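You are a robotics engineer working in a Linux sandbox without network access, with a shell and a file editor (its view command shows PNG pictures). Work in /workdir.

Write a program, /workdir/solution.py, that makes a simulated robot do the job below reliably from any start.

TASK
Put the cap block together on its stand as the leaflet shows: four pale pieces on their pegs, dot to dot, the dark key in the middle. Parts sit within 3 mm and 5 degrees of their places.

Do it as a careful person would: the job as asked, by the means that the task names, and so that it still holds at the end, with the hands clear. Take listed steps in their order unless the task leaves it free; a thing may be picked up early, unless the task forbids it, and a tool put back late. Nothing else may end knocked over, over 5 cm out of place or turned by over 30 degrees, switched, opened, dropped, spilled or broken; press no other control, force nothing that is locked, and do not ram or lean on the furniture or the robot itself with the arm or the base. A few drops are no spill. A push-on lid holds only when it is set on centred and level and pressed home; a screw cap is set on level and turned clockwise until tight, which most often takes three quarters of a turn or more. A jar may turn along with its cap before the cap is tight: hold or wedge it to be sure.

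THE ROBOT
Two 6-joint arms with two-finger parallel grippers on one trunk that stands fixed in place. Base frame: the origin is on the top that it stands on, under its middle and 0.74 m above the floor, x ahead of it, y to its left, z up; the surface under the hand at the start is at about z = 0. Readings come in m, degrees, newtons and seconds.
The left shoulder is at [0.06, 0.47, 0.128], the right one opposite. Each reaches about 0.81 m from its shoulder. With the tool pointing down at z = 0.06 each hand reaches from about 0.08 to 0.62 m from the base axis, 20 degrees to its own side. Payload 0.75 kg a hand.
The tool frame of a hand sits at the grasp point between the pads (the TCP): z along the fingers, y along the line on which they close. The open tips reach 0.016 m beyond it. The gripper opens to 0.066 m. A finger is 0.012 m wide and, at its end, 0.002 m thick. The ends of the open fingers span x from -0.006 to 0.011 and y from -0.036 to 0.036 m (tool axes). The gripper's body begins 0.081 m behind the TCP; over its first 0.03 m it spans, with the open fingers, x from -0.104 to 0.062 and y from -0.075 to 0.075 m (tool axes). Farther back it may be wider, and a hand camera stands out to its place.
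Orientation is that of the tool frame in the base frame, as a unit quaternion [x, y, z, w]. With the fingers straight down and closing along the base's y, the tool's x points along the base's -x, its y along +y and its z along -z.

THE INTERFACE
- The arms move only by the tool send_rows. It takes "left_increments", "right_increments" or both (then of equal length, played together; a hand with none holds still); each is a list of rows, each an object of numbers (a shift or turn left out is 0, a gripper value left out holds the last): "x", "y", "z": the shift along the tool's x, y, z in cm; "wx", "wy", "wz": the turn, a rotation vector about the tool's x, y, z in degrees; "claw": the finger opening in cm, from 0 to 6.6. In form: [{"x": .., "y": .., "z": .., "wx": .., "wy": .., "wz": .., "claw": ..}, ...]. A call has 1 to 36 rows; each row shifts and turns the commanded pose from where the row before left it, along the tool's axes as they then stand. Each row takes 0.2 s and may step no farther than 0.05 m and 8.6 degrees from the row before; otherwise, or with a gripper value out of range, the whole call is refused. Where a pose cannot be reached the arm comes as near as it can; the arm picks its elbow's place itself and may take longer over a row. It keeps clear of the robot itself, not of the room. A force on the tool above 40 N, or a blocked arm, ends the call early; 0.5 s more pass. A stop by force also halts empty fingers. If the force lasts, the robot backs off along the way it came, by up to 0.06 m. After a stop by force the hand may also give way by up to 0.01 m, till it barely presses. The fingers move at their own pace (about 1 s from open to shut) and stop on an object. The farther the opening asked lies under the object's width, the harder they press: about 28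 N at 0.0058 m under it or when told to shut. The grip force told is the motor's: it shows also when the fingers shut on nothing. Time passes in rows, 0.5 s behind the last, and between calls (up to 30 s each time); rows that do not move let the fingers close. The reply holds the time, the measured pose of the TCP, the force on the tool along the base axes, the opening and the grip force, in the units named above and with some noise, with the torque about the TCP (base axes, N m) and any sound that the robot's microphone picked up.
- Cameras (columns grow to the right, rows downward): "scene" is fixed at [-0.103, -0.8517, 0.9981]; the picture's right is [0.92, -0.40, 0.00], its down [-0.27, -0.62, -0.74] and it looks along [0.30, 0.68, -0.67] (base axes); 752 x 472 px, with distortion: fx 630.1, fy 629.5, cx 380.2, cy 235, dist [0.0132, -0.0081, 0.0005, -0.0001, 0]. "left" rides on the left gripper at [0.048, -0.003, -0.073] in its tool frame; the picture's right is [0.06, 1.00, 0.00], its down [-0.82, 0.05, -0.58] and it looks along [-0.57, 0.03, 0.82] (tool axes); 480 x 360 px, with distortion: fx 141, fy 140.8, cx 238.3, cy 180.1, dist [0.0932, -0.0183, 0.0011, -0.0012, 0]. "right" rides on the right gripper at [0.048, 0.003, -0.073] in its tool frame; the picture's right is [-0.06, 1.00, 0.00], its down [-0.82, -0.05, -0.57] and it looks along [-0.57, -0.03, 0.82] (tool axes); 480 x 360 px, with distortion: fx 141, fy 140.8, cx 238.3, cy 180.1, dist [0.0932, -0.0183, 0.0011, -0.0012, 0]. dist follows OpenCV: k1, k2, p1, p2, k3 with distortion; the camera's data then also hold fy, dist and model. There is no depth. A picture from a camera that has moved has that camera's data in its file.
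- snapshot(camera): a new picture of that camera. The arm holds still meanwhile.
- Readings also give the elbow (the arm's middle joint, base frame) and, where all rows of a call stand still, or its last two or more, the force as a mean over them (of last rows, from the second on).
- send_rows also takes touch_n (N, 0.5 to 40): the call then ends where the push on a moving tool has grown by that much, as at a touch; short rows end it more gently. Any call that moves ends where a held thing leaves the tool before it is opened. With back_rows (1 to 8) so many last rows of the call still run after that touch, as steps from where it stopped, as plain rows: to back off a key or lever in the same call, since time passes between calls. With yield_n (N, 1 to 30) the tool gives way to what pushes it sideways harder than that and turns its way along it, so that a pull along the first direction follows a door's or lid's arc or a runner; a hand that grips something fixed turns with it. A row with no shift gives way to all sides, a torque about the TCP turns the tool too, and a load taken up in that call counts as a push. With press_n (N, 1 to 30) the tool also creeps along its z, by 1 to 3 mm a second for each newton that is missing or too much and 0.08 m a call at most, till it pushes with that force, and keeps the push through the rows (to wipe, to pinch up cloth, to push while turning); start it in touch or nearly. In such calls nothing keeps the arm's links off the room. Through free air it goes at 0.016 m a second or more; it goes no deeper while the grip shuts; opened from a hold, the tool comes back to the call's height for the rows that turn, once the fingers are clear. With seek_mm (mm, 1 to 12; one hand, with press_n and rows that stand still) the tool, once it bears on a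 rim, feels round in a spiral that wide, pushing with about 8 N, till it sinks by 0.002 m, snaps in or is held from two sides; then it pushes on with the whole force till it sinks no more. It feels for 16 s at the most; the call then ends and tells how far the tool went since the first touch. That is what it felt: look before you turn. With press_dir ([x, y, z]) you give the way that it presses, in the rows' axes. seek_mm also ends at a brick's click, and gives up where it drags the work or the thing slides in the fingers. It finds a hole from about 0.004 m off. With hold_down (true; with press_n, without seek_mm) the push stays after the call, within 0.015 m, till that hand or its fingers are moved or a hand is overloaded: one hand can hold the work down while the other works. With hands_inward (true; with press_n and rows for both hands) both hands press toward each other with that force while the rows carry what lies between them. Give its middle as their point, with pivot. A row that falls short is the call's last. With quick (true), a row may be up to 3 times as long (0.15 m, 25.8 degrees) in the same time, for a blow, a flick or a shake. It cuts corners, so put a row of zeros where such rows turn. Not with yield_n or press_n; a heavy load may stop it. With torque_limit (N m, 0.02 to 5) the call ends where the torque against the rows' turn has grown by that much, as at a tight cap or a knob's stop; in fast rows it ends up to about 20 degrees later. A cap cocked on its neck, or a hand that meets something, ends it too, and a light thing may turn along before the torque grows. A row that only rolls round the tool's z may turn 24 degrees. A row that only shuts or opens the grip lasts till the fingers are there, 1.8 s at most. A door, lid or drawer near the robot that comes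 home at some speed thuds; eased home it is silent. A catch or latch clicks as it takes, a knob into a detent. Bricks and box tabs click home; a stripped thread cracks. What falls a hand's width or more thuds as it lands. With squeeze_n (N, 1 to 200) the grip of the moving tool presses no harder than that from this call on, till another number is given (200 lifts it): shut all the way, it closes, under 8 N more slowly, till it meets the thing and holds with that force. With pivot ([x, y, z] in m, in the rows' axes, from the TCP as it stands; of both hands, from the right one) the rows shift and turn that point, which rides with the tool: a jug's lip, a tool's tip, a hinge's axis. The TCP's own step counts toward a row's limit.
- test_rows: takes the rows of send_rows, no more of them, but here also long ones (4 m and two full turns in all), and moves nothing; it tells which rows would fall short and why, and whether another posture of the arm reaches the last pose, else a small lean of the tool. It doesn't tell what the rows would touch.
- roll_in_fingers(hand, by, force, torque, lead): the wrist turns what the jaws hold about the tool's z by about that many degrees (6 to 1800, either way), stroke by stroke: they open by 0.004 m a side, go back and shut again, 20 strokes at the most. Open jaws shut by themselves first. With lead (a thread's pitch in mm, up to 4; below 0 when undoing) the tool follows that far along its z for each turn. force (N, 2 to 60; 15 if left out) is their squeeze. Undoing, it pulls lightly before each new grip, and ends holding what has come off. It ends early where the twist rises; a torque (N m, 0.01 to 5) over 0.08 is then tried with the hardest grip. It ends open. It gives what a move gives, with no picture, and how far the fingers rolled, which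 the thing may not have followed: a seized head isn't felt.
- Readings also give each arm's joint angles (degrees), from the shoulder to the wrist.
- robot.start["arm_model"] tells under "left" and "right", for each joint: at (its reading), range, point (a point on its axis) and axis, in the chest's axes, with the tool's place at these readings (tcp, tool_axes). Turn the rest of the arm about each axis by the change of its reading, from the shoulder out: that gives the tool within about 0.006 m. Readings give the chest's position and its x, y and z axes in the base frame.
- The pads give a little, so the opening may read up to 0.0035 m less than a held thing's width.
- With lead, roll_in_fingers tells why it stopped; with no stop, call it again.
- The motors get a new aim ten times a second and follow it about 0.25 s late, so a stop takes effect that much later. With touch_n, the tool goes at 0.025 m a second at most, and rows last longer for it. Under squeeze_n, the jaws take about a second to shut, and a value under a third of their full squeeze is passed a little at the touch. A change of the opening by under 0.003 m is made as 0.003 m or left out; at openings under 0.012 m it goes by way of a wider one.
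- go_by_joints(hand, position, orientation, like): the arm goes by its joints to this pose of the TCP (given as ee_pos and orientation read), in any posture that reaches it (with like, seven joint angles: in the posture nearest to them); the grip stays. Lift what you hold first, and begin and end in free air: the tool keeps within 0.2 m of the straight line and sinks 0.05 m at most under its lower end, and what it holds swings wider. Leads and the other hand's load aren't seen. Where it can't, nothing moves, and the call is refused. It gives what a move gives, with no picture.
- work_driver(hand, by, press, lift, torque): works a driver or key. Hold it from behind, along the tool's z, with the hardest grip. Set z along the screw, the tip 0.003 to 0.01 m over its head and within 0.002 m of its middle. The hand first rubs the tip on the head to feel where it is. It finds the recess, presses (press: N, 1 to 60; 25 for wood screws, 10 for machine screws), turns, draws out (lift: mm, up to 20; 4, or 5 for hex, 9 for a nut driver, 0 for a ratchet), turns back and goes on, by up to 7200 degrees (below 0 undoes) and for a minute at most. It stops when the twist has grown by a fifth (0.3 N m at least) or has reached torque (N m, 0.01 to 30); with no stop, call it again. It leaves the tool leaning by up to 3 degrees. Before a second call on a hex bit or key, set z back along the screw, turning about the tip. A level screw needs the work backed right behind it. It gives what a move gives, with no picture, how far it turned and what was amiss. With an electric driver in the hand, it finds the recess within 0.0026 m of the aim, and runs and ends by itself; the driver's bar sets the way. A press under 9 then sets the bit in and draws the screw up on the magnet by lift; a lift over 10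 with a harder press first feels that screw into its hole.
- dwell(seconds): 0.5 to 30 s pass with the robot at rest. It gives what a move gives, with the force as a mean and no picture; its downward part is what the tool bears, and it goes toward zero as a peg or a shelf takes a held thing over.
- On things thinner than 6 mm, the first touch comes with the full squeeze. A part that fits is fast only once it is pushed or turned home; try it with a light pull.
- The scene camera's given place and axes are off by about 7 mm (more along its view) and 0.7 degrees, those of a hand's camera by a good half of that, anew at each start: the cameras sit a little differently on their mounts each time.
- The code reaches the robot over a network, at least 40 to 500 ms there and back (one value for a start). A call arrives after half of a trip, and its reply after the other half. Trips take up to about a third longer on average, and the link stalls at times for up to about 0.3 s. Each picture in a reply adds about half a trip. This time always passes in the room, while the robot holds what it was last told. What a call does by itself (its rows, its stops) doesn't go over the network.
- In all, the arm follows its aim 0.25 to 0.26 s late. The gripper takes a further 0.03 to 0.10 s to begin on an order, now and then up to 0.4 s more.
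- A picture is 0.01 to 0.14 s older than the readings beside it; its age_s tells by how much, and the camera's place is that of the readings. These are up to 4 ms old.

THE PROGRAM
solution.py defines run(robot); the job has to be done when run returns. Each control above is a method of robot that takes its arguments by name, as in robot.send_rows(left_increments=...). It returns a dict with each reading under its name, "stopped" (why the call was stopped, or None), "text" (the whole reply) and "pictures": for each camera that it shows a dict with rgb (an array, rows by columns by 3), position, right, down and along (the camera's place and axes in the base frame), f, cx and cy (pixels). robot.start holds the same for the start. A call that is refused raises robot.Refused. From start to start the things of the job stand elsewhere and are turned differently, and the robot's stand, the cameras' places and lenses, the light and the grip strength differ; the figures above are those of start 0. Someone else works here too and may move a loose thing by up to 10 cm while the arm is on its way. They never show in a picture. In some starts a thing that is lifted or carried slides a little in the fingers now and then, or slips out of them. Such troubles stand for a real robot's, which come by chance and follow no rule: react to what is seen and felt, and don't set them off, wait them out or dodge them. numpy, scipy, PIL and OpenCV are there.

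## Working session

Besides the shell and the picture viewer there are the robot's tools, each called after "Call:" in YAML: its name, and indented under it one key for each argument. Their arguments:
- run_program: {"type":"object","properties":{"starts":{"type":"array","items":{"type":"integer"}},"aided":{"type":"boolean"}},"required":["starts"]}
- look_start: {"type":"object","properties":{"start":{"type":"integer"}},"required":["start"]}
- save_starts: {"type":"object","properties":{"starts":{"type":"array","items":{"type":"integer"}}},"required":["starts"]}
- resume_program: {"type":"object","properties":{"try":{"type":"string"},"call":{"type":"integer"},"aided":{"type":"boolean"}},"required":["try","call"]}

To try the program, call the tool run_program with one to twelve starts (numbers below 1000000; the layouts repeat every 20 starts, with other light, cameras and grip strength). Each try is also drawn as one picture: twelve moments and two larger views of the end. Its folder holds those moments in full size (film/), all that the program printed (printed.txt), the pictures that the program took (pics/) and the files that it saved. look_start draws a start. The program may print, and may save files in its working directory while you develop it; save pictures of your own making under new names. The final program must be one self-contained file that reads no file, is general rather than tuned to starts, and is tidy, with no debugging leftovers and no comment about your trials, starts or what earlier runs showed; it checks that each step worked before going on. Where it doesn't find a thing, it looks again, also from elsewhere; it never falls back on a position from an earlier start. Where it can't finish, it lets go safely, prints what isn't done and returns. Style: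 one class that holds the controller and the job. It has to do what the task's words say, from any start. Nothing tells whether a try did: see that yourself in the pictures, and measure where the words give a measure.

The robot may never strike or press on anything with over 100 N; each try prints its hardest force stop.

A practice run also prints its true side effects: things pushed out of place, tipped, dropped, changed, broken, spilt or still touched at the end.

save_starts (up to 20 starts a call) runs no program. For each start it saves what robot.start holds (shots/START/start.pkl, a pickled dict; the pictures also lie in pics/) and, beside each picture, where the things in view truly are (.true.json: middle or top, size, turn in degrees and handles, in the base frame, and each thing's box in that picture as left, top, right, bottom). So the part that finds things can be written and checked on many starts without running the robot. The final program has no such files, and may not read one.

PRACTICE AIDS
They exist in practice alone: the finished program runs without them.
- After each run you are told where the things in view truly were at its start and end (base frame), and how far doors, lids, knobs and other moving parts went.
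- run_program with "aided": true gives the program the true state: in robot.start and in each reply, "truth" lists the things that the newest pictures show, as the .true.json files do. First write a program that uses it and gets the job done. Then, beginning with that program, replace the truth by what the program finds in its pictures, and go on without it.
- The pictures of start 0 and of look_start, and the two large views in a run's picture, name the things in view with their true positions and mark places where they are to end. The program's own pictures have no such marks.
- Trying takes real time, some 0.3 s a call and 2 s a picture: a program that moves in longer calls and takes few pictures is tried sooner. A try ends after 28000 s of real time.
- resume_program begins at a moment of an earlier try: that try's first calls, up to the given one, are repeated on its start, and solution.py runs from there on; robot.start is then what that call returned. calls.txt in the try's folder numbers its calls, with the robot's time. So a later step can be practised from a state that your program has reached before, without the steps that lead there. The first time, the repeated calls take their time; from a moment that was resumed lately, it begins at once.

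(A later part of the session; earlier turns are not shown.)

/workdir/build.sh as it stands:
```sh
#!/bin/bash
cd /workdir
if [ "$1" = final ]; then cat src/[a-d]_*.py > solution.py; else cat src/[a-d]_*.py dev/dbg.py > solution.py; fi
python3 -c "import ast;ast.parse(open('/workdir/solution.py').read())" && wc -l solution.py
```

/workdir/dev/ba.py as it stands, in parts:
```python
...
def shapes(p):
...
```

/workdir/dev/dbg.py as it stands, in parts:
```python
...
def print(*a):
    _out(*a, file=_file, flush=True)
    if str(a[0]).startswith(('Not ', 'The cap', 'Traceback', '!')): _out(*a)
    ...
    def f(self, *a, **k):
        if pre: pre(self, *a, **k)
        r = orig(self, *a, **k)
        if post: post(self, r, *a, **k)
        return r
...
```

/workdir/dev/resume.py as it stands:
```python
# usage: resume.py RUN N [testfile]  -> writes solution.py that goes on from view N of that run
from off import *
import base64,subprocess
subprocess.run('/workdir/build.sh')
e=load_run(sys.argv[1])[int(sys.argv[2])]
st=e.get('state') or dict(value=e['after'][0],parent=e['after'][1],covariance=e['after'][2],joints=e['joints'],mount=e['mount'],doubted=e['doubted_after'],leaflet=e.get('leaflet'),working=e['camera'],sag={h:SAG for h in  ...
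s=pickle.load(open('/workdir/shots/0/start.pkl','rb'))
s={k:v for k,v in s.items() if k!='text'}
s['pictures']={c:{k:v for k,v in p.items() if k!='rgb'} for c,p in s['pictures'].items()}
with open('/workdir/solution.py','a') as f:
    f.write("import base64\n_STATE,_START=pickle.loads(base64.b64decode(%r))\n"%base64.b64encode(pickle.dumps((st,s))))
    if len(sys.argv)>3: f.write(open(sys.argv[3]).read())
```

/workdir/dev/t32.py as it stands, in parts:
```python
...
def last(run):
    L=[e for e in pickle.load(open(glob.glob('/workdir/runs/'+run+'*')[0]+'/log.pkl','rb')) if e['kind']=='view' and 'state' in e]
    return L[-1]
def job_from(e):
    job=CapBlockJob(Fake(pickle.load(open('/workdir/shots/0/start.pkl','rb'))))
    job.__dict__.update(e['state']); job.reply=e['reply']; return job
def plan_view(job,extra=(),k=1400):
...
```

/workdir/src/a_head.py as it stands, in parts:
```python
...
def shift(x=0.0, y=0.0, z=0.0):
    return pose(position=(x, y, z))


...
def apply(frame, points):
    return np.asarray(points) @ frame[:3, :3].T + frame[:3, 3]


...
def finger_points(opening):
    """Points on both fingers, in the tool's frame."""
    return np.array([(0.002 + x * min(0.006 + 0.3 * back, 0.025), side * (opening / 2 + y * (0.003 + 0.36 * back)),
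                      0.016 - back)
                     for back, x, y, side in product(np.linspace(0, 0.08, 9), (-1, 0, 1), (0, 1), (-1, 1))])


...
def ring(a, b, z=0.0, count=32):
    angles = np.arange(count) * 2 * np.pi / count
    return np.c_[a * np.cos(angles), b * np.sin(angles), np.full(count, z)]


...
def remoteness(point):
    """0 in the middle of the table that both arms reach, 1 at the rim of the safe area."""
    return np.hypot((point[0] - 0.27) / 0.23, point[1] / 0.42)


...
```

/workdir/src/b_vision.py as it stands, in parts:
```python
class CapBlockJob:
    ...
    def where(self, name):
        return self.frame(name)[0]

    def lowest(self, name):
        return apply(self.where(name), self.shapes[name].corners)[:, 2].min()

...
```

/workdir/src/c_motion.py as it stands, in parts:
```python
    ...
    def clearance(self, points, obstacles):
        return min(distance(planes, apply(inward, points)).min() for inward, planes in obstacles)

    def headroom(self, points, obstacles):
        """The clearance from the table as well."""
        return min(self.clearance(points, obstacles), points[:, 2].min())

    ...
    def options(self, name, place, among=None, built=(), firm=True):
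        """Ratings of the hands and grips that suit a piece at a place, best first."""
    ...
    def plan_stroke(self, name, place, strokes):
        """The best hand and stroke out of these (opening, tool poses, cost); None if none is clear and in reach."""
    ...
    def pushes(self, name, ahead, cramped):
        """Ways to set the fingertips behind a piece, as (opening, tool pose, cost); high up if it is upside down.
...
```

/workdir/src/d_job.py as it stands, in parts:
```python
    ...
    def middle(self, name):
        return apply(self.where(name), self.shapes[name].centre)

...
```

```bash
cd /workdir; awk '/NUDGE green side \[114/{p=1} p' runs/065_start930199/dbg.txt | grep -v "route\|refit\|keyev" | cut -c1-170 | head -75; grep -c STOP runs/065_start930199/dbg.txt; grep STOP runs/065_start930199/dbg.txt | cut -c1-200
```

```text
! NUDGE green side [114.63 147.45  18.42] [-0.05 -0.9  -0.44]
  #165 t893 drive l   at [ 81.88 155.3  110.02] miss [-1.3   1.02  0.91] [-0.07  0.07 -0.13] F[0. 0. 2.]  
 #166 see left {'st': '23/31', 'br': '21/23', 'gr': '133/133', 'ke': '25/25'} ['br', 'gr', 'ke', 'st']  
 #167 see left {'st': '25/31', 'br': '21/23', 'gr': '133/133', 'ke': '22/23'} ['br', 'gr', 'ke', 'st']  
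  #168 fingers left 0.0 0.0 22.7
  #169 t898 drive l   at [ 91.   152.86  81.91] miss [0.64 0.03 0.14] [ 0.1  -0.13  0.04] F[ 0. -1.  2.]  
  #170 t900 drive l T at [ 91.06 152.18  74.1 ] miss [ 0.71 -0.65  0.33] [-0.2  -0.17 -0.28] F[-0. -1.  5.]  
    roll tip [ 95. 150.  56.] [-0. -1.  7.]
    roll tip [ 95. 149.  56.] [ 0. -0. 11.]
    roll tip [ 88. 149.  55.] [-2.  0.  9.]
    roll tip [ 86. 150.  54.] [-0.  0. 17.]
    roll tip [ 85. 152.  53.] [ 3.  1. 14.]
    roll tip [ 80. 154.  53.] [ 1.  2. 15.]
    roll tip [ 77. 154.  53.] [ 3. -0. 10.]
    roll tip [ 75. 154.  53.] [ 4. -2. 14.]
    roll tip [ 69. 155.  54.] [ 4. -1. 14.]
    roll tip [ 59. 156.  55.] [ 1. -0. 14.]
    roll tip [ 52. 160.  51.] [ 1. -0.  2.]
    roll tip [ 47. 161.  39.] [ 0. -1.  1.]
  #185 t919 drive l   at [ 19.75 166.92 102.5 ] miss [-0.35 -1.46  0.42] [-0.28 -0.01  0.01] F[ 1. -1. -4.]  
  #186 fingers left 0.066 0.0659 0.2
FIND green side
  #187 t924 drive l   at [120.09 116.98 244.22] miss [ 0.49 -0.89 -2.78] [ 0.2  -0.33  0.09] F[-1.  4. -2.]  
  found green side [113.9  147.97  17.98] [-79.91  95.24 -58.12] up [-0.04 -0.9  -0.42] None free
 #188 see left {'st': '39/45', 'br': '44/51', 'na': '2/5', 'ke': '14/25'} ['br', 'gr', 'ke', 'st']  
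  #189 t929 drive l   at [113.9  150.29 198.98] miss [0.2  1.15 1.47] [-0.12  0.07  0.05] F[ 1. -4.  2.]  
 #190 see left {'st': '25/37', 'br': '46/55', 'na': '5/7', 'gr': '103/103', 'ke': '6/18'} ['br', 'gr', 'ke', 'st']  
  #191 t934 drive l   at [ 19.55 166.87 134.02] miss [-1.39 -0.36 -0.47] [ 0.06  0.08 -0.06] F[-1. -1.  2.]  
 #192 see left {'st': '43/50', 'br': '79/91', 'na': '18/28', 'gr': '109/109'} ['br', 'gr', 'na', 'st']  
PLAN green side  [113.74 148.3   18.17] None
! NUDGE green side [113.74 148.3   18.17] [-0.05 -0.9  -0.43]
  #193 t939 drive l   at [ 82.97 152.29 107.75] miss [ 1.16 -0.04 -0.74] [ 0.12 -0.05  0.29] F[0. 0. 2.]  
 #194 see left {'st': '17/22', 'br': '28/31', 'gr': '134/134', 'ke': '25/25'} ['br', 'gr', 'ke', 'st']  
 #195 see left {'st': '15/22', 'br': '27/31', 'gr': '134/134', 'ke': '25/26'} ['br', 'gr', 'ke', 'st']  
  #196 fingers left 0.0 0.0 24.4
  #197 t944 drive l   at [ 88.06 150.95  82.07] miss [-0.91 -0.44  0.54] [ 0.17 -0.   -0.24] F[0. 1. 2.]  
  #198 t946 drive l T at [ 89.1  150.71  74.84] miss [ 0.12 -0.68  1.31] [-0.17  0.09 -0.16] F[0. 0. 5.]  
    roll tip [ 93. 149.  56.] [-0. -1.  7.]
    roll tip [ 93. 148.  56.] [-1. -0. 12.]
    roll tip [ 88. 148.  54.] [-2. -1. 13.]
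    roll tip [ 85. 148.  53.] [-0.  1. 15.]
    roll tip [ 83. 150.  53.] [ 2.  3. 12.]
    roll tip [ 79. 151.  53.] [ 2.  3. 16.]
    roll tip [ 76. 152.  53.] [ 3. -1.  9.]
    roll tip [ 74. 152.  53.] [ 5.  1. 13.]
    roll tip [ 69. 152.  54.] [ 5.  1. 16.]
    roll tip [ 59. 154.  54.] [ 1.  2. 14.]
    roll tip [ 51. 155.  52.] [0. 1. 0.]
    roll tip [ 46. 156.  40.] [ 0. -1.  2.]
  #213 t965 drive l   at [ 17.81 162.15 101.45] miss [-0.22  0.18 -0.14] [-0.37  0.09  0.05] F[-1. -1. -4.]  
  #214 fingers left 0.066 0.0659 0.1
FIND green side
  #215 t970 drive l   at [120.1  118.17 246.57] miss [ 1.45 -0.51 -0.43] [ 0.23  0.12 -0.1 ] F[-0.  2. -2.]  
  found green side [114.1  148.47  17.73] [-84.99  89.41 -53.49] up [-0.05 -0.9  -0.43] None free
 #216 see left {'st': '40/45', 'br': '43/50', 'na': '0/3', 'ke': '15/24'} ['br', 'gr', 'ke', 'st']  
  #217 t975 drive l   at [113.95 151.86 198.02] miss [0.06 2.22 0.77] [-0.01  0.16  0.08] F[ 0. -3.  1.]  
 #218 see left {'st': '18/30', 'br': '47/55', 'na': '6/9', 'gr': '102/102', 'ke': '11/17'} ['br', 'gr', 'ke', 'st']  
  #219 t980 drive l   at [ 18.7  167.72 133.53] miss [-2.56  0.24 -0.78] [ 0.03  0.12 -0.25] F[-0. -1.  2.]  
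 #220 see left {'st': '42/49', 'br': '83/91', 'na': '17/27', 'gr': '112/112'} ['br', 'gr', 'na', 'st']  
PLAN green side  [113.97 148.98  18.09] None
! NUDGE green side [113.97 148.98  18.09] [-0.04 -0.9  -0.44]
  #221 t985 drive l   at [ 81.63 160.63 107.63] miss [-0.2   0.06 -0.17] [-0.35  0.08  0.  ] F[-0. -0.  2.]  
 #222 see left {'st': '15/20', 'br': '38/48', 'gr': '129/129', 'ke': '20/20'} ['br', 'gr', 'ke', 'st']  
 #223 see left {'st': '14/20', 'br': '37/48', 'gr': '127/127', 'ke': '21/21'} ['br', 'gr', 'ke', 'st']  
  #224 fingers left 0.0 0.0 25.2
  #225 t991 drive l   at [ 89.44 153.14  81.38] miss [ 0.21 -0.04  0.32] [ 0.12 -0.07 -0.18] F[0. 0. 3.]  
  #226 t992 drive l T at [ 89.55 152.48  75.74] miss [ 0.32 -0.7   2.68] [-0.39  0.06 -0.04] F[ 1. -1.  5.]  
    roll tip [ 93. 147.  58.] [-1. -0.  8.]
    roll tip [ 93. 145.  58.] [-1.  0. 12.]
    roll tip [ 87. 144.  57.] [-1. -0. 10.]
    roll tip [ 86. 144.  56.] [ 2.  3. 14.]
    roll tip [ 82. 146.  56.] [ 2.  4. 15.]
    roll tip [ 79. 147.  56.] [ 4.  4. 12.]
    roll tip [ 77. 147.  56.] [ 6.  3. 12.]
    roll tip [ 72. 147.  56.] [ 4.  3. 13.]
1
  STOP stopped in row 3 (left hand): it sank and bears again, or is held from two sides; the commanded pose is now th
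```

View /workdir/runs/065_start930199/film.png

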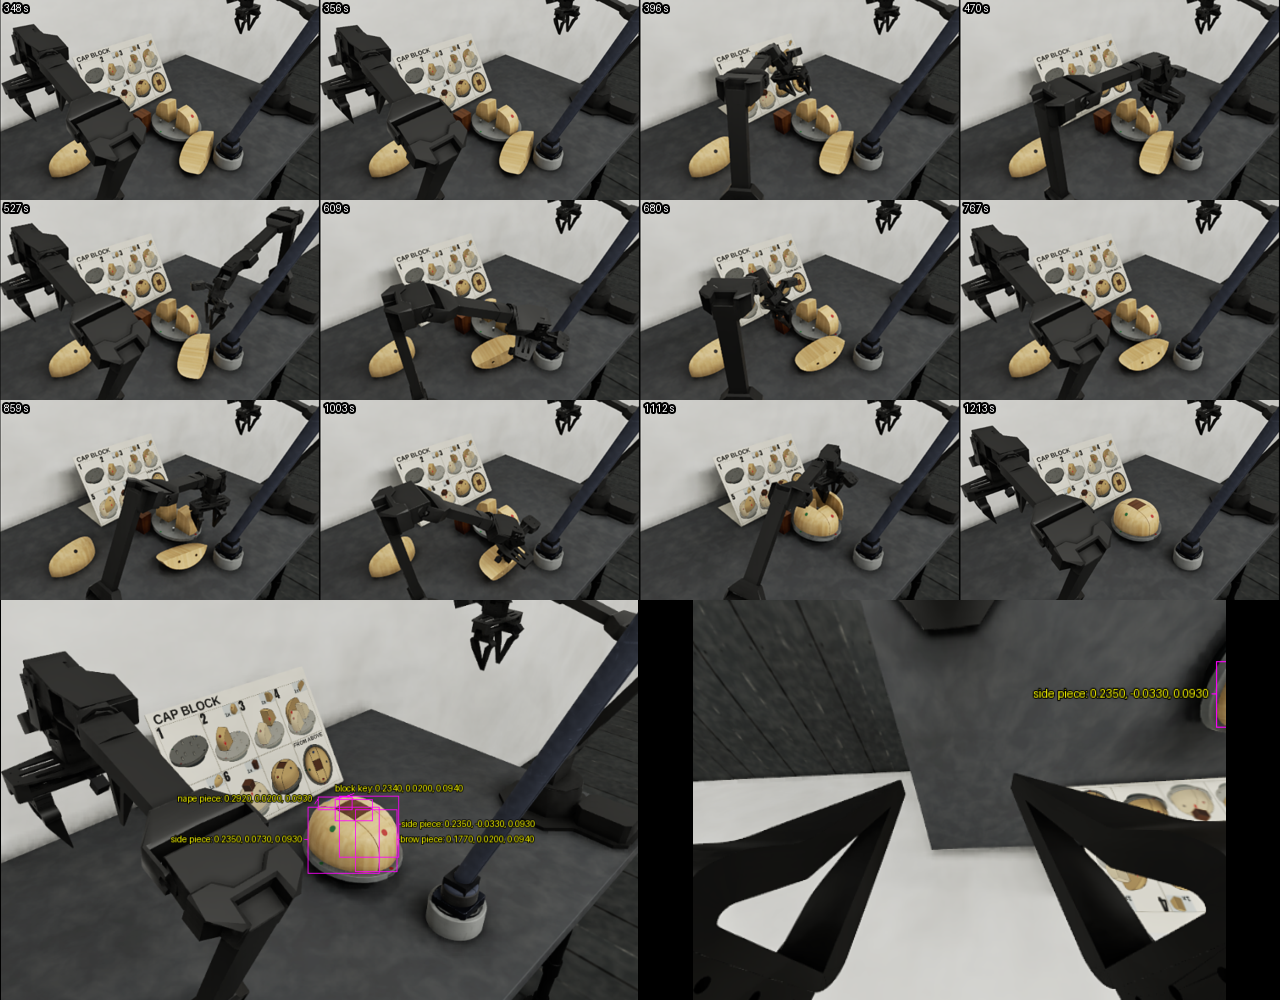

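```bash
cd /workdir; tail -3 runs/054_start112/calls.txt; cd dev; export OMP_NUM_THREADS=1; python3 resume.py 054_start112 346
```

```text
346 755.7 s snapshot
347 756.3 s snapshot
348 765.4 s send_rows
1694 solution.py
```

Call:
resume_program:
  try: "054_start112"
  call: 346
  aided: true

```text
start 112: the program ran to its end; ended at 967 s after 77 calls; force stops 0; side effects: none; picture: runs/066_start112/film.png
truly, at the start (base frame, m): brow piece middle [0.229, 0.214, 0.044], turned -43.0 degrees; nape piece middle [0.328, -0.289, 0.043], turned -54.0 degrees; side piece middle [0.274, -0.17, 0.043], turned -82.0 degrees; side piece middle [0.372, 0.13, 0.043], turned 151.0 degrees; block key middle [0.367, -0.074, 0.044], turned -22.0 degrees; cap block leaflet middle [0.559, -0.111, 0.133], turned -88.0 degrees
truly, at the end (base frame, m): brow piece middle [0.177, 0.02, 0.094], turned -90.0 degrees; nape piece middle [0.293, 0.02, 0.093], turned -90.0 degrees; side piece middle [0.234, 0.073, 0.093], turned -90.0 degrees; side piece middle [0.235, -0.032, 0.093], turned -90.0 degrees; block key middle [0.234, 0.021, 0.094], turned -90.0 degrees
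! NUDGE key [104.06 -11.8   21.82] [-0.97 -0.08 -0.24]
! PLANPUSH key ('right', 0, array([ 0.24,  0.41, -0.88]), array([116.83, -80.19,  24.09]), array([106.48, -41.55,  24.09]))
! NUDGE key [105.05 -14.15  21.43] [-1.    0.01  0.08]
! PLANPUSH key ('right', 0, array([-0.18,  0.68, -0.71]), array([123.51, -83.04,  39.31]), array([105.39, -15.42,  39.31]))
The cap block is together.
cpu 55
```

```bash
cd /workdir; ./build.sh; cat dev/ev.sh
```

```text
1694 solution.py
#!/bin/bash
# events of a batch
for d in /workdir/runs/$1*; do echo "== $(basename $d): $(grep -E "PICK .* False|INSERT .* False|^FEEL| FEEL|left the tool|passed its limit|blocked|FIND|DROP|NO ROUTE|NUDGE|PRESSKEY False|INSPECT False|Not done|ASIDE|\]\)\)\)$|Traceback" $d/dbg.txt | sed -E 's/.*(left the tool|passed its limit|blocked).*/\U\1/; s/.*FEEL.* ([a-z]+ side|brow|nape|key) blk.*/feel-\1/; s/^PLAN (.*side|brow|nape|key) +ASIDE.*/aside-\1/; s/^PLAN (.*side|brow|nape|key) .*/via-\1/; s/^NUDGE ([a-z ]*).*/NUDGE \1/; s/^! DROP ([a-z ]*).*/DROP \1/; s/ cpu.*//; s/ side//' | uniq -c | awk '{c=$1; $1=""; printf "%s%s;", $0, (c>1?"*"c:"")}')"; done
```

Call:
run_program:
  starts: [4002,4006,4007,4012,4016,4018,4019,4005,4004,4011,4022,4026]
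  aided: true

```text
start 4002: the program ran to its end; ended at 870 s after 378 calls; force stops 0; side effects: none; picture: runs/067_start4002/film.png
truly, at the start (base frame, m): brow piece middle [0.065, 0.263, 0.044], turned -44.0 degrees; nape piece middle [0.032, -0.245, 0.043], turned -40.0 degrees; side piece middle [0.337, -0.229, 0.043], turned -129.0 degrees; side piece middle [0.249, 0.357, 0.043], turned 84.0 degrees; block key middle [0.253, 0.256, 0.044], turned 32.0 degrees; cap block leaflet middle [0.524, 0.09, 0.133], turned -94.0 degrees
truly, at the end (base frame, m): brow piece middle [0.127, 0.07, 0.094], turned -90.0 degrees; nape piece middle [0.243, 0.07, 0.093], turned -90.0 degrees; side piece middle [0.184, 0.122, 0.093], turned -90.0 degrees; side piece middle [0.185, 0.018, 0.093], turned -90.0 degrees; block key middle [0.184, 0.069, 0.094], turned -91.0 degrees
The cap block is together.
cpu 131

start 4006: the program ran to its end; ended at 854 s after 221 calls; force stops 0; side effects: block brow is still touched; picture: runs/067_start4006/film.png
truly, at the start (base frame, m): brow piece middle [0.132, 0.116, 0.044], turned -76.0 degrees; nape piece middle [0.14, -0.192, 0.043], turned -40.0 degrees; side piece middle [0.313, -0.252, 0.043], turned 32.0 degrees; side piece middle [0.31, 0.003, 0.043], turned -174.0 degrees; block key middle [0.285, 0.168, 0.044], turned -144.0 degrees; cap block leaflet middle [0.522, 0.058, 0.133], turned -96.0 degrees
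truly, at the end (base frame, m): brow piece middle [0.069, 0.061, 0.037], turned -39.0 degrees; nape piece middle [0.14, -0.192, 0.043], turned -40.0 degrees; side piece middle [0.313, -0.252, 0.043], turned 32.0 degrees; side piece middle [0.342, 0.008, 0.043], turned -171.0 degrees; block key middle [0.285, 0.168, 0.044], turned -144.0 degrees
! NUDGE black side [311.72   0.04  42.97] [-0.  0.  1.]
! PLANPUSH black side ('left', 0.066, array([ 0.01, -0.13, -0.99]), array([310.61,  40.4 ,  49.99]), array([349.25,  50.75,  49.99]))
! NUDGE brow [71.18 57.46 36.42] [ 0.97  0.2  -0.14]
! PLANPUSH brow None
! NUDGE brow [72.98 56.6  36.04] [ 0.97  0.2  -0.15]
! PLANPUSH brow None
! NUDGE brow [73.01 57.07 36.24] [ 0.97  0.2  -0.15]
! PLANPUSH brow None
Not done: there is no way to take hold of the brow.
Not in the block: brow, nape, green side, black side, key.
cpu 353

start 4007: the program ran to its end; ended at 523 s after 254 calls; force stops 0; side effects: none; picture: runs/067_start4007/film.png
truly, at the start (base frame, m): brow piece middle [0.207, 0.168, 0.044], turned -51.0 degrees; nape piece middle [0.264, -0.293, 0.043], turned -21.0 degrees; side piece middle [0.298, -0.095, 0.043], turned -59.0 degrees; side piece middle [0.313, 0.333, 0.043], turned -7.0 degrees; block key middle [0.421, 0.175, 0.044], turned 129.0 degrees; cap block leaflet middle [0.579, -0.008, 0.133], turned -88.0 degrees
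truly, at the end (base frame, m): brow piece middle [0.177, 0.02, 0.094], turned -90.0 degrees; nape piece middle [0.292, 0.02, 0.093], turned -90.0 degrees; side piece middle [0.234, 0.073, 0.093], turned -90.0 degrees; side piece middle [0.234, -0.032, 0.093], turned -90.0 degrees; block key middle [0.236, 0.02, 0.094], turned -90.0 degrees
The cap block is together.
cpu 87

start 4012: the program ran to its end; ended at 457 s after 208 calls; force stops 0; side effects: none; picture: runs/067_start4012/film.png
truly, at the start (base frame, m): brow piece middle [0.229, 0.214, 0.044], turned -43.0 degrees; nape piece middle [0.328, -0.289, 0.043], turned -54.0 degrees; side piece middle [0.274, -0.17, 0.043], turned -82.0 degrees; side piece middle [0.372, 0.13, 0.043], turned 151.0 degrees; block key middle [0.367, -0.074, 0.044], turned -22.0 degrees; cap block leaflet middle [0.559, -0.111, 0.133], turned -88.0 degrees
truly, at the end (base frame, m): brow piece middle [0.177, 0.02, 0.094], turned -90.0 degrees; nape piece middle [0.293, 0.02, 0.093], turned -90.0 degrees; side piece middle [0.234, 0.073, 0.093], turned -90.0 degrees; side piece middle [0.234, -0.032, 0.093], turned -90.0 degrees; block key middle [0.235, 0.021, 0.094], turned -90.0 degrees
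The cap block is together.
cpu 85

start 4016: the program ran to its end; ended at 602 s after 257 calls; force stops 0; side effects: none; picture: runs/067_start4016/film.png
truly, at the start (base frame, m): brow piece middle [0.312, 0.13, 0.044], turned -76.0 degrees; nape piece middle [0.217, -0.328, 0.043], turned -32.0 degrees; side piece middle [0.336, -0.352, 0.043], turned -174.0 degrees; side piece middle [0.169, 0.307, 0.043], turned 49.0 degrees; block key middle [0.408, -0.05, 0.044], turned -144.0 degrees; cap block leaflet middle [0.575, -0.108, 0.133], turned -95.0 degrees
truly, at the end (base frame, m): brow piece middle [0.177, -0.08, 0.094], turned -90.0 degrees; nape piece middle [0.293, -0.08, 0.093], turned -90.0 degrees; side piece middle [0.235, -0.027, 0.093], turned -90.0 degrees; side piece middle [0.235, -0.133, 0.093], turned -90.0 degrees; block key middle [0.236, -0.08, 0.094], turned -89.0 degrees
! NUDGE black side [ 697.63 -389.72   26.6 ] [ 0.01 -1.    0.01]
! PLANPUSH black side None
The cap block is together.
cpu 116

start 4018: the program ran to its end; ended at 720 s after 342 calls; force stops 0; side effects: none; picture: runs/067_start4018/film.png
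truly, at the start (base frame, m): brow piece middle [0.112, 0.155, 0.044], turned -95.0 degrees; nape piece middle [0.29, -0.322, 0.043], turned -22.0 degrees; side piece middle [0.285, -0.222, 0.043], turned 82.0 degrees; side piece middle [0.337, 0.29, 0.043], turned -79.0 degrees; block key middle [0.402, 0.071, 0.044], turned 39.0 degrees; cap block leaflet middle [0.569, -0.021, 0.133], turned -93.0 degrees
truly, at the end (base frame, m): brow piece middle [0.177, -0.031, 0.094], turned -90.0 degrees; nape piece middle [0.292, -0.03, 0.093], turned -90.0 degrees; side piece middle [0.235, 0.023, 0.093], turned -90.0 degrees; side piece middle [0.235, -0.083, 0.093], turned -90.0 degrees; block key middle [0.236, -0.029, 0.094], turned -90.0 degrees
The cap block is together.
cpu 122

start 4019: the program ran to its end; ended at 618 s after 247 calls; force stops 0; side effects: none; picture: runs/067_start4019/film.png
truly, at the start (base frame, m): brow piece middle [0.11, 0.222, 0.044], turned -36.0 degrees; nape piece middle [0.284, -0.29, 0.043], turned -47.0 degrees; side piece middle [0.248, -0.167, 0.043], turned -89.0 degrees; side piece middle [0.348, 0.394, 0.043], turned -171.0 degrees; block key middle [0.336, 0.109, 0.044], turned -176.0 degrees; cap block leaflet middle [0.565, 0.01, 0.133], turned -90.0 degrees
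truly, at the end (base frame, m): brow piece middle [0.177, 0.02, 0.094], turned -90.0 degrees; nape piece middle [0.292, 0.02, 0.093], turned -90.0 degrees; side piece middle [0.234, 0.073, 0.093], turned -90.0 degrees; side piece middle [0.235, -0.033, 0.093], turned -90.0 degrees; block key middle [0.235, 0.019, 0.094], turned -90.0 degrees
The cap block is together.
cpu 96

start 4005: the program ran to its end; ended at 555 s after 273 calls; force stops 0; side effects: none; picture: runs/067_start4005/film.png
truly, at the start (base frame, m): brow piece middle [0.228, 0.098, 0.044], turned -102.0 degrees; nape piece middle [0.29, -0.284, 0.043], turned -14.0 degrees; side piece middle [0.128, -0.163, 0.043], turned -130.0 degrees; side piece middle [0.431, -0.013, 0.043], turned -154.0 degrees; block key middle [0.367, 0.176, 0.044], turned 16.0 degrees; cap block leaflet middle [0.626, -0.205, 0.133], turned -90.0 degrees
truly, at the end (base frame, m): brow piece middle [0.228, -0.08, 0.094], turned -90.0 degrees; nape piece middle [0.343, -0.08, 0.093], turned -90.0 degrees; side piece middle [0.285, -0.027, 0.093], turned -90.0 degrees; side piece middle [0.285, -0.133, 0.093], turned -90.0 degrees; block key middle [0.286, -0.079, 0.094], turned -90.0 degrees
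The cap block is together.
cpu 80

start 4004: the program ran to its end; ended at 566 s after 241 calls; force stops 0; side effects: none; picture: runs/067_start4004/film.png
truly, at the start (base frame, m): brow piece middle [0.297, 0.176, 0.044], turned -94.0 degrees; nape piece middle [0.314, -0.259, 0.043], turned -25.0 degrees; side piece middle [0.202, -0.12, 0.043], turned 69.0 degrees; side piece middle [0.393, 0.345, 0.043], turned 56.0 degrees; block key middle [0.453, 0.228, 0.044], turned -88.0 degrees; cap block leaflet middle [0.515, -0.077, 0.133], turned -94.0 degrees
truly, at the end (base frame, m): brow piece middle [0.227, 0.02, 0.094], turned -90.0 degrees; nape piece middle [0.342, 0.02, 0.093], turned -90.0 degrees; side piece middle [0.284, 0.072, 0.093], turned -90.0 degrees; side piece middle [0.285, -0.032, 0.093], turned -90.0 degrees; block key middle [0.284, 0.021, 0.094], turned -90.0 degrees
The cap block is together.
cpu 81

start 4011: the program ran to its end; ended at 674 s after 258 calls; force stops 0; side effects: none; picture: runs/067_start4011/film.png
truly, at the start (base frame, m): brow piece middle [0.197, 0.163, 0.044], turned -33.0 degrees; nape piece middle [0.198, -0.328, 0.043], turned 5.0 degrees; side piece middle [0.463, -0.006, 0.043], turned -175.0 degrees; side piece middle [0.418, 0.289, 0.043], turned 173.0 degrees; block key middle [0.144, -0.037, 0.044], turned 135.0 degrees; cap block leaflet middle [0.627, 0.071, 0.133], turned -89.0 degrees
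truly, at the end (base frame, m): brow piece middle [0.227, -0.03, 0.094], turned -90.0 degrees; nape piece middle [0.342, -0.03, 0.093], turned -90.0 degrees; side piece middle [0.285, 0.022, 0.093], turned -90.0 degrees; side piece middle [0.284, -0.082, 0.093], turned -90.0 degrees; block key middle [0.284, -0.03, 0.094], turned -90.0 degrees
The cap block is together.
cpu 97

start 4022: the program ran to its end; ended at 547 s after 259 calls; force stops 0; side effects: none; picture: runs/067_start4022/film.png
truly, at the start (base frame, m): brow piece middle [0.065, 0.263, 0.044], turned -44.0 degrees; nape piece middle [0.032, -0.245, 0.043], turned -40.0 degrees; side piece middle [0.337, -0.229, 0.043], turned -129.0 degrees; side piece middle [0.249, 0.357, 0.043], turned 84.0 degrees; block key middle [0.253, 0.256, 0.044], turned 32.0 degrees; cap block leaflet middle [0.524, 0.09, 0.133], turned -94.0 degrees
truly, at the end (base frame, m): brow piece middle [0.127, 0.07, 0.094], turned -90.0 degrees; nape piece middle [0.243, 0.07, 0.093], turned -90.0 degrees; side piece middle [0.185, 0.123, 0.093], turned -90.0 degrees; side piece middle [0.185, 0.018, 0.093], turned -90.0 degrees; block key middle [0.185, 0.071, 0.094], turned -90.0 degrees
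The cap block is together.
cpu 91

start 4026: the program ran to its end; ended at 500 s after 221 calls; force stops 0; side effects: none; picture: runs/067_start4026/film.png
truly, at the start (base frame, m): brow piece middle [0.132, 0.116, 0.044], turned -76.0 degrees; nape piece middle [0.14, -0.192, 0.043], turned -40.0 degrees; side piece middle [0.313, -0.252, 0.043], turned 32.0 degrees; side piece middle [0.31, 0.003, 0.043], turned -174.0 degrees; block key middle [0.285, 0.168, 0.044], turned -144.0 degrees; cap block leaflet middle [0.522, 0.058, 0.133], turned -96.0 degrees
truly, at the end (base frame, m): brow piece middle [0.128, -0.03, 0.094], turned -90.0 degrees; nape piece middle [0.243, -0.03, 0.093], turned -90.0 degrees; side piece middle [0.185, 0.022, 0.093], turned -90.0 degrees; side piece middle [0.185, -0.082, 0.093], turned -90.0 degrees; block key middle [0.185, -0.03, 0.094], turned -90.0 degrees
! NUDGE black side [307.9    7.55  42.89] [0. 0. 1.]
! PLANPUSH black side ('left', 0.066, array([ 0.01, -0.13, -0.99]), array([306.67,  47.91,  49.91]), array([334.95,  76.19,  49.91]))
The cap block is together.
cpu 65
```

View /workdir/runs/067_start4006/film.png

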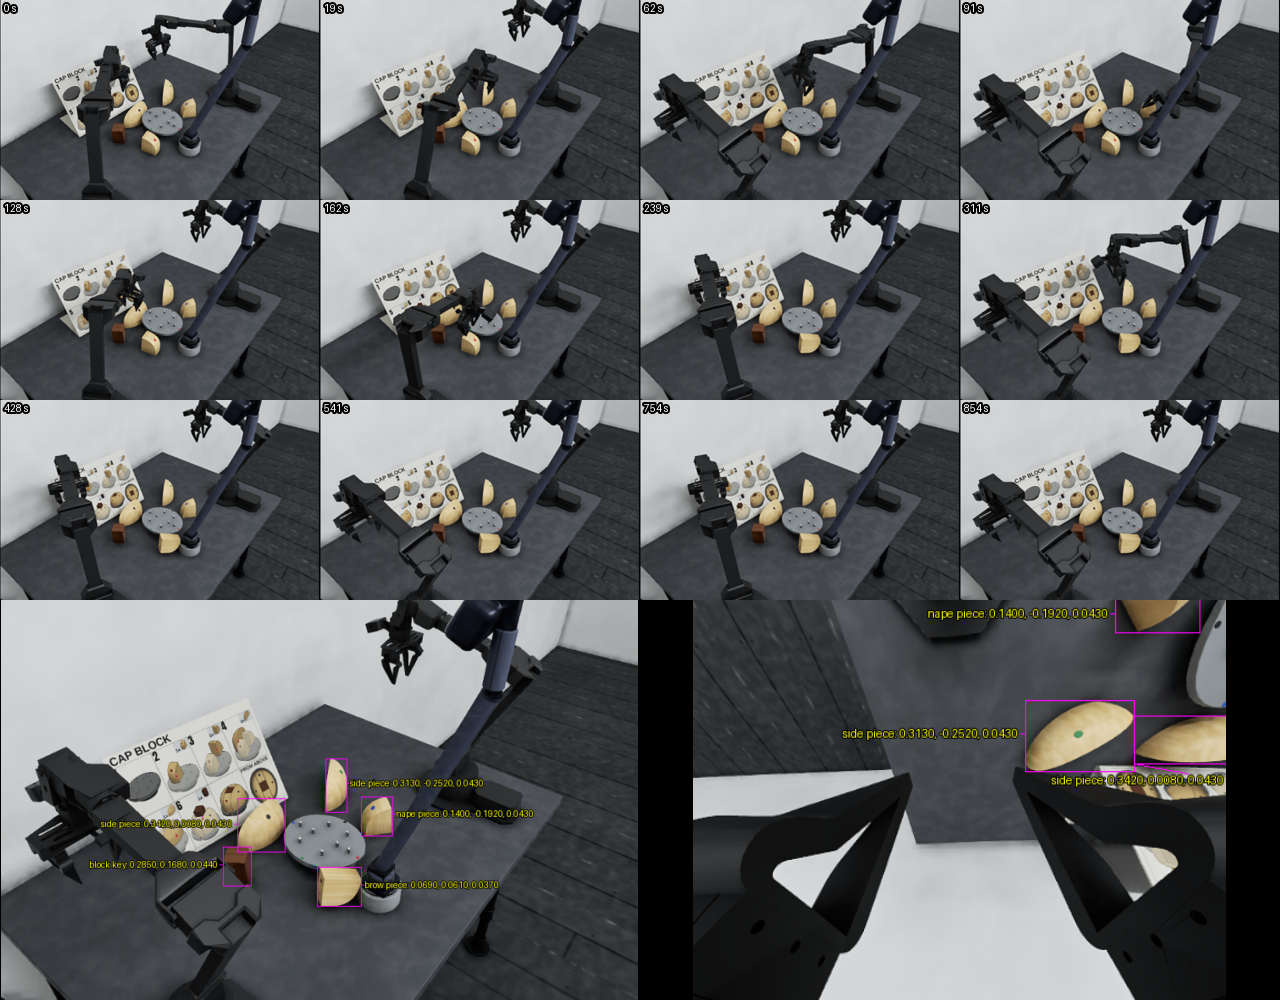

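```bash
cd /workdir; cp dev/final_v5.py solution.py; dev/ev.sh 067; grep -c "REACH" runs/067*/dbg.txt | paste -s; awk '/^PLAN brow/{p=1} p' runs/067_start4006/dbg.txt | grep -v "refit\|keyev" | cut -c1-200 | head -60
```

```text
== 067_start4002:  FIND nape; FIND black; PICK brow False; LEFT THE TOOL; FIND nape; feel-nape; via-green; LEFT THE TOOL; FIND green; PICK green False*2; LEFT THE TOOL; FIND green; feel-black;
== 067_start4004:  FIND stand; FIND black; via-green; PICK green False;
== 067_start4005:  PICK nape False; feel-nape; LEFT THE TOOL; PICK green False; via-black; via-key; PICK key False; via-key;
== 067_start4006:  FIND brow; aside-black; ! NUDGE black [311.72 0.04 42.97] [-0. 0. 1.]; FIND black; LEFT THE TOOL; FIND brow; ! NUDGE brow [71.18 57.46 36.42] [ 0.97 0.2 -0.14]; FIND brow; ! NUDGE brow [72.98 56.6 36.04] [ 0.97 0.2 -0.15]; FIND brow; ! NUDGE brow [73.01 57.07 36.24] [ 0.97 0.2 -0.15]; Not done: there is no way to take hold of the brow.;
== 067_start4007:  FIND black; via-green; PICK green False; via-green;
== 067_start4011:  FIND stand; FIND green; feel-brow; via-green; LEFT THE TOOL; FIND green; via-black;
== 067_start4012:  via-green;
== 067_start4016:  FIND stand; FIND green; via-black; PICK black False; ! NUDGE black [ 697.63 -389.72 26.6 ] [ 0.01 -1. 0.01]; FIND black; via-black;
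== 067_start4018:  FIND stand; FIND brow; PICK brow False*2; feel-green; LEFT THE TOOL; INSERT green False; FIND green; via-black; LEFT THE TOOL; FIND black; via-key; LEFT THE TOOL; FIND key;
== 067_start4019:  FIND brow; via-green; feel-green;
== 067_start4022:  FIND nape; FIND black; feel-nape; via-green; feel-black;
== 067_start4026:  aside-black; ! NUDGE black [307.9 7.55 42.89] [0. 0. 1.]; FIND black; feel-brow; LEFT THE TOOL; PICK green False;
runs/067_start4002/dbg.txt:0	runs/067_start4004/dbg.txt:0	runs/067_start4005/dbg.txt:0	runs/067_start4006/dbg.txt:0	runs/067_start4007/dbg.txt:0	runs/067_start4011/dbg.txt:0	runs/067_start4012/dbg.txt:0	runs/067_start4016/dbg.txt:0	runs/067_start4018/dbg.txt:0	runs/067_start4019/dbg.txt:0	runs/067_start4022/dbg.txt:0	runs/067_start4026/dbg.txt:0
PLAN brow  [133.5  114.25  43.36] ('left', 'toolz', array([ 0.,  0., -1.]), 'toolx', array([ 1., -0.,  0.]), 'at', array([-55.,   0.,  47.]), False)
  route 9 top 0.152 cpu 0.1
  #56 t162 drive l   at [136.27 115.57 133.89] miss [0.43 0.75 3.14] [-0.53 -0.21  0.13] F[ 2. -6.  1.]  
 #57 see left {'st': '57/62', 'br': '86/90'} ['br', 'st']  
  #58 t164 drive l   at [136.01 115.46 111.58] miss [0.18 0.6  1.77] [-0.01 -0.05  0.34] F[0. 0. 2.]  
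 #59 see left {'st': '55/61', 'br': '96/101'} ['br', 'st']  
  #60 t167 drive l   at [136.04 113.64  81.2 ] miss [ 0.19 -1.21  0.71] [-0.32 -0.07 -0.17] F[-0. -1.  1.]  
 #61 see left {'st': '53/62', 'br': '108/112'} ['br', 'st']  
  #62 t169 drive l   at [135.54 115.09  47.61] miss [-0.31  0.23  0.63] [ 0.13  0.04 -0.2 ] F[ 0. -0.  2.]  
 #63 see left {'st': '20/40', 'br': '163/166'} ['br', 'st']  
  #64 fingers left 0 0.0485 32.6
 #65 see left {'st': '20/40', 'br': '167/167'} ['br', 'st']  grip [-55.76  -0.04  47.06] [ 0.12 -0.14 -0.52] w0.0485 
  #66 t173 drive l   at [135.13 116.66  74.36] miss [ 0.31  0.93 -2.54] [0.37 0.18 0.14] F[ 0.  0. -4.]  
 #67 see left {'st': '51/57', 'br': '166/167'} ['br', 'st']  grip [-55.76  -0.04  47.07] [ 0.11 -0.12 -0.52] w0.0485 
PICK brow True
  route 9 top 0.152 cpu 0.2
  STOP stopped in row 13 (left hand): the held thing left the tool; the commanded pose is now the measured one
  #69 t178 drive l   at [130.51  19.35 144.73] miss [ 0.18 51.43  7.67] [-0.02 -0.02  3.23] F[-1.  2. -1.] STOPPED brow blk [ 0.32 51.32 47.66] [-0.02 -0.02  3.23]
The brow has slipped out of the fingers.
  #70 fingers left 0.066 0.066 0.0
  #71 t183 drive l   at [130.83  17.99 203.65] miss [ 0.86 -1.07 -1.19] [ 0.13 -0.22  0.07] F[ 0. -0. -3.]  
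FIND brow
  route 11 top 0.247 cpu 0.1
  #72 t189 drive l   at [131.35 -10.6  247.13] miss [-2.03 -0.23  0.13] [-0.2   0.06 -0.08] F[ 0.  3. -2.]  
 #73 see left {'st': '71/75', 'na': '37/39', 'gr': '29/30', 'bl': '58/69', 'ke': '2/2'} ['bl', 'gr', 'na', 'st'] ('DOUBT', {'brow'}) 
  route 5 top 0.252 cpu 0.1
  #74 t197 drive l   at [105.24  70.47 246.7 ] miss [ 2.01  0.3  -0.3 ] [ 0.23 -0.05  0.35] F[ 2. -6.  2.]  
 #75 see left {'st': '58/61', 'na': '34/36', 'gr': '38/39', 'bl': '29/29', 'ke': '68/83'} ['bl', 'gr', 'ke', 'na', 'st'] ('DOUBT', {'brow'}) 
  route 8 top 0.248 cpu 0.1
  #76 t204 drive l   at [252.88  72.66 247.86] miss [-0.25 -0.36  0.86] [ 0.06 -0.18 -0.4 ] F[-3.  6. -3.]  
 #77 see left {'st': '61/62', 'gr': '38/41', 'bl': '50/54', 'ke': '63/65'} ['bl', 'gr', 'ke', 'st'] ('DOUBT', {'brow'}) 
  route 7 top 0.250 cpu 0.1
  #78 t213 drive l   at [388.2   89.61 249.49] miss [-0.11 -0.77  0.62] [-0.19  0.08 -0.04] F[-4.  5. -3.]  
 #79 see left {'st': '76/80', 'na': '29/32', 'bl': '55/55'} ['bl', 'na', 'st'] ('DOUBT', {'brow'}) 
  route 18 top 0.287 cpu 0.2
  #80 t225 drive l   at [105.84 272.82 248.26] miss [-1.03  2.02  1.26] [-0.85 -0.36  0.2 ] F[ 0. -1.  2.]  
 #81 see left {'st': '43/46', 'na': '8/8', 'gr': '22/27', 'bl': '22/23', 'ke': '2/3'} ['bl', 'gr', 'st'] ('DOUBT', {'brow'}) 
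  route 8 top 0.250 cpu 0.1
  #82 t230 drive l   at [261.73 279.27 244.44] miss [-0.08 -0.13 -2.56] [ 0.22  0.32 -0.2 ] F[-2.  2. -2.]  
 #83 see left {'st': '8/9', 'bl': '25/30', 'ke': '21/29'} ['bl', 'ke'] ('DOUBT', {'brow'}) 
  route 8 top 0.251 cpu 0.1
  #84 t239 drive l   at [406.77 285.18 245.61] miss [ 0.28 -0.74 -1.39] [-0.02 -0.06 -0.02] F[-4.  2. -3.]  
 #85 see left {'st': '38/40', 'bl': '32/33', 'ke': '52/65'} ['bl', 'ke', 'st'] ('DOUBT', {'brow'}) 
  route 10 top 0.253 cpu 0.1
  #86 t246 drive l   at [483.78 114.35 245.65] miss [ 0.62  0.18 -2.4 ] [0.25 0.01 0.24] F[-3.  1. -0.]  
 #87 see left {'gr': '31/32', 'bl': '57/57'} ['bl', 'gr'] ('DOUBT', {'brow'}) 
  route 10 top 0.247 cpu 0.1
  #88 t257 drive l   at [528.17 290.23 247.49] miss [0.18 1.04 0.49] [-0.11  0.12 -0.44] F[-7.  3. -4.]  
 #89 see left {'bl': '35/36'} ['bl'] ('DOUBT', {'brow'}) 
  route 17 top 0.318 cpu 0.2
  #90 t267 drive l   at [277.47 471.15 303.71] miss [-2.53  1.15  3.71] [ 0.11 -0.83  0.49] F[ 2. -1.  3.]  
  route 25 top 0.302 cpu 0.3
  #92 t274 drive r   at [102.36 -69.98 241.92] miss [-0.87  0.2  -5.08] [-0.5  -0.01 -0.39] F[-2. -4. -1.]  
  found brow [80.28 52.29 73.63] [-23.09  92.22  65.3 ] up [-0.88  0.47  0.03] None free
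 #93 see right {'st': '66/69', 'na': '48/49', 'gr': '60/60', 'bl': '16/21', 'ke': '19/20'} ['bl', 'br', 'gr', 'ke', 'na', 'st']  
  route 25 top 0.300 cpu 0.3
  #94 t285 drive r   at [ 277.6  -469.79  302.83] miss [-2.4   0.21  2.83] [ 0.04 -0.63  0.4 ] F[3. 0. 2.]  
  route 27 top 0.303 cpu 0.2
  #96 t293 drive l   at [ 80.43  51.7  249.6 ] miss [ 0.21 -1.78 -3.55] [0.69 0.38 0.19] F[-1.  3. -3.]  
 #97 see left {'st': '60/62', 'br': '37/90', 'na': '34/35', 'gr': '3/5', 'bl': '54/61', 'ke': '32/32'} ['bl', 'ke', 'na', 'st'] ('DOUBT', {'brow'}) 
```

```bash
cd /workdir/dev; export OMP_NUM_THREADS=1; cat > t37.py <<'E'
from t32 import *
self=job=job_from(last('067_start4006')); job.doubted=set(); name='brow'
shape, place, obstacles = self.shapes[name], self.where(name), self.obstacles(name)
skin=apply(place,shape.skin); print(name,job.middle(name),place[2,:3],'room',[round(job.clearance(skin,[o]),3) for o in obstacles],'low',job.lowest(name),'remote',remoteness(job.middle(name)),'pinches',len(job.options(name,place,firm=False)))
for ahead in ring(1,1,count=24):
    steps=np.linspace(0,0.1,8); rooms=[self.clearance(skin + ahead * step, obstacles) for step in steps]
    if min(rooms)<-0.025: continue
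    P=list(self.pushes(name, ahead, True))
    stroke = self.plan_stroke(name, place, ((opening, [shift(*ahead * step) @ tool for step in steps[:4]], cost) for opening, tool, cost in P))
    print(ahead.round(2),(np.array(rooms)*1000).round(), bool(stroke), round(max(job.headroom(apply(t,np.r_[finger_points(o),job.body]),obstacles) for o,t,c in P),3), round(remoteness(job.middle(name)+0.04*ahead),2))
im=plan_view(job); f=sorted(glob.glob('../runs/067_start4006/pics/*_left.png'))[-3:]
cv2.imwrite('../v/a.png',np.concatenate([im[300:,200:800,::-1]]+[cv2.resize(cv2.imread(x),(613,460)) for x in f[:2]],1))
E
python3 t37.py
```

```text
brow [0.073  0.0571 0.0362] [ 0.9686  0.199  -0.1493] room [np.float64(0.019), np.float64(-0.011), np.float64(0.257), np.float64(0.373), np.float64(0.309), np.float64(0.018), np.float64(0.277), np.float64(0.2), np.float64(0.176), np.float64(0.162)] low -0.0015586315354948477 remote 0.8672045975433909 pinches 0
[0.97 0.26 0.  ] [-11.   3.   3.  -3.  -9. -11. -13. -13.] True 0.012 0.71
[0.87 0.5  0.  ] [-11.   3.   9.   6.   3.   2.   4.   5.] False -0.011 0.73
[0.71 0.71 0.  ] [-11.   4.  15.  15.  15.  17.  22.  27.] False -0.021 0.76
[0.5  0.87 0.  ] [-11.   3.  17.  26.  29.  33.  40.  49.] False -0.003 0.8
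[0.26 0.97 0.  ] [-11.   2.  14.  27.  39.  49.  57.  67.] False 0.001 0.84
[0. 1. 0.] [-11.  -0.  10.  20.  31.  43.  55.  66.] False -0.001 0.89
[-0.26  0.97  0.  ] [-11.  -3.   4.  12.  21.  31.  42.  53.] False -0.001 0.93
[-0.5   0.87  0.  ] [-11.  -7.  -2.   3.  10.  17.  26.  35.] False -0.009 0.97
[-0.71  0.71  0.  ] [-11. -11. -10.  -7.  -5.   1.   9.  19.] False -0.008 1.0
[-0.87  0.5   0.  ] [-11. -14. -17. -18. -19. -16.  -9.   2.] False -0.004 1.02
```

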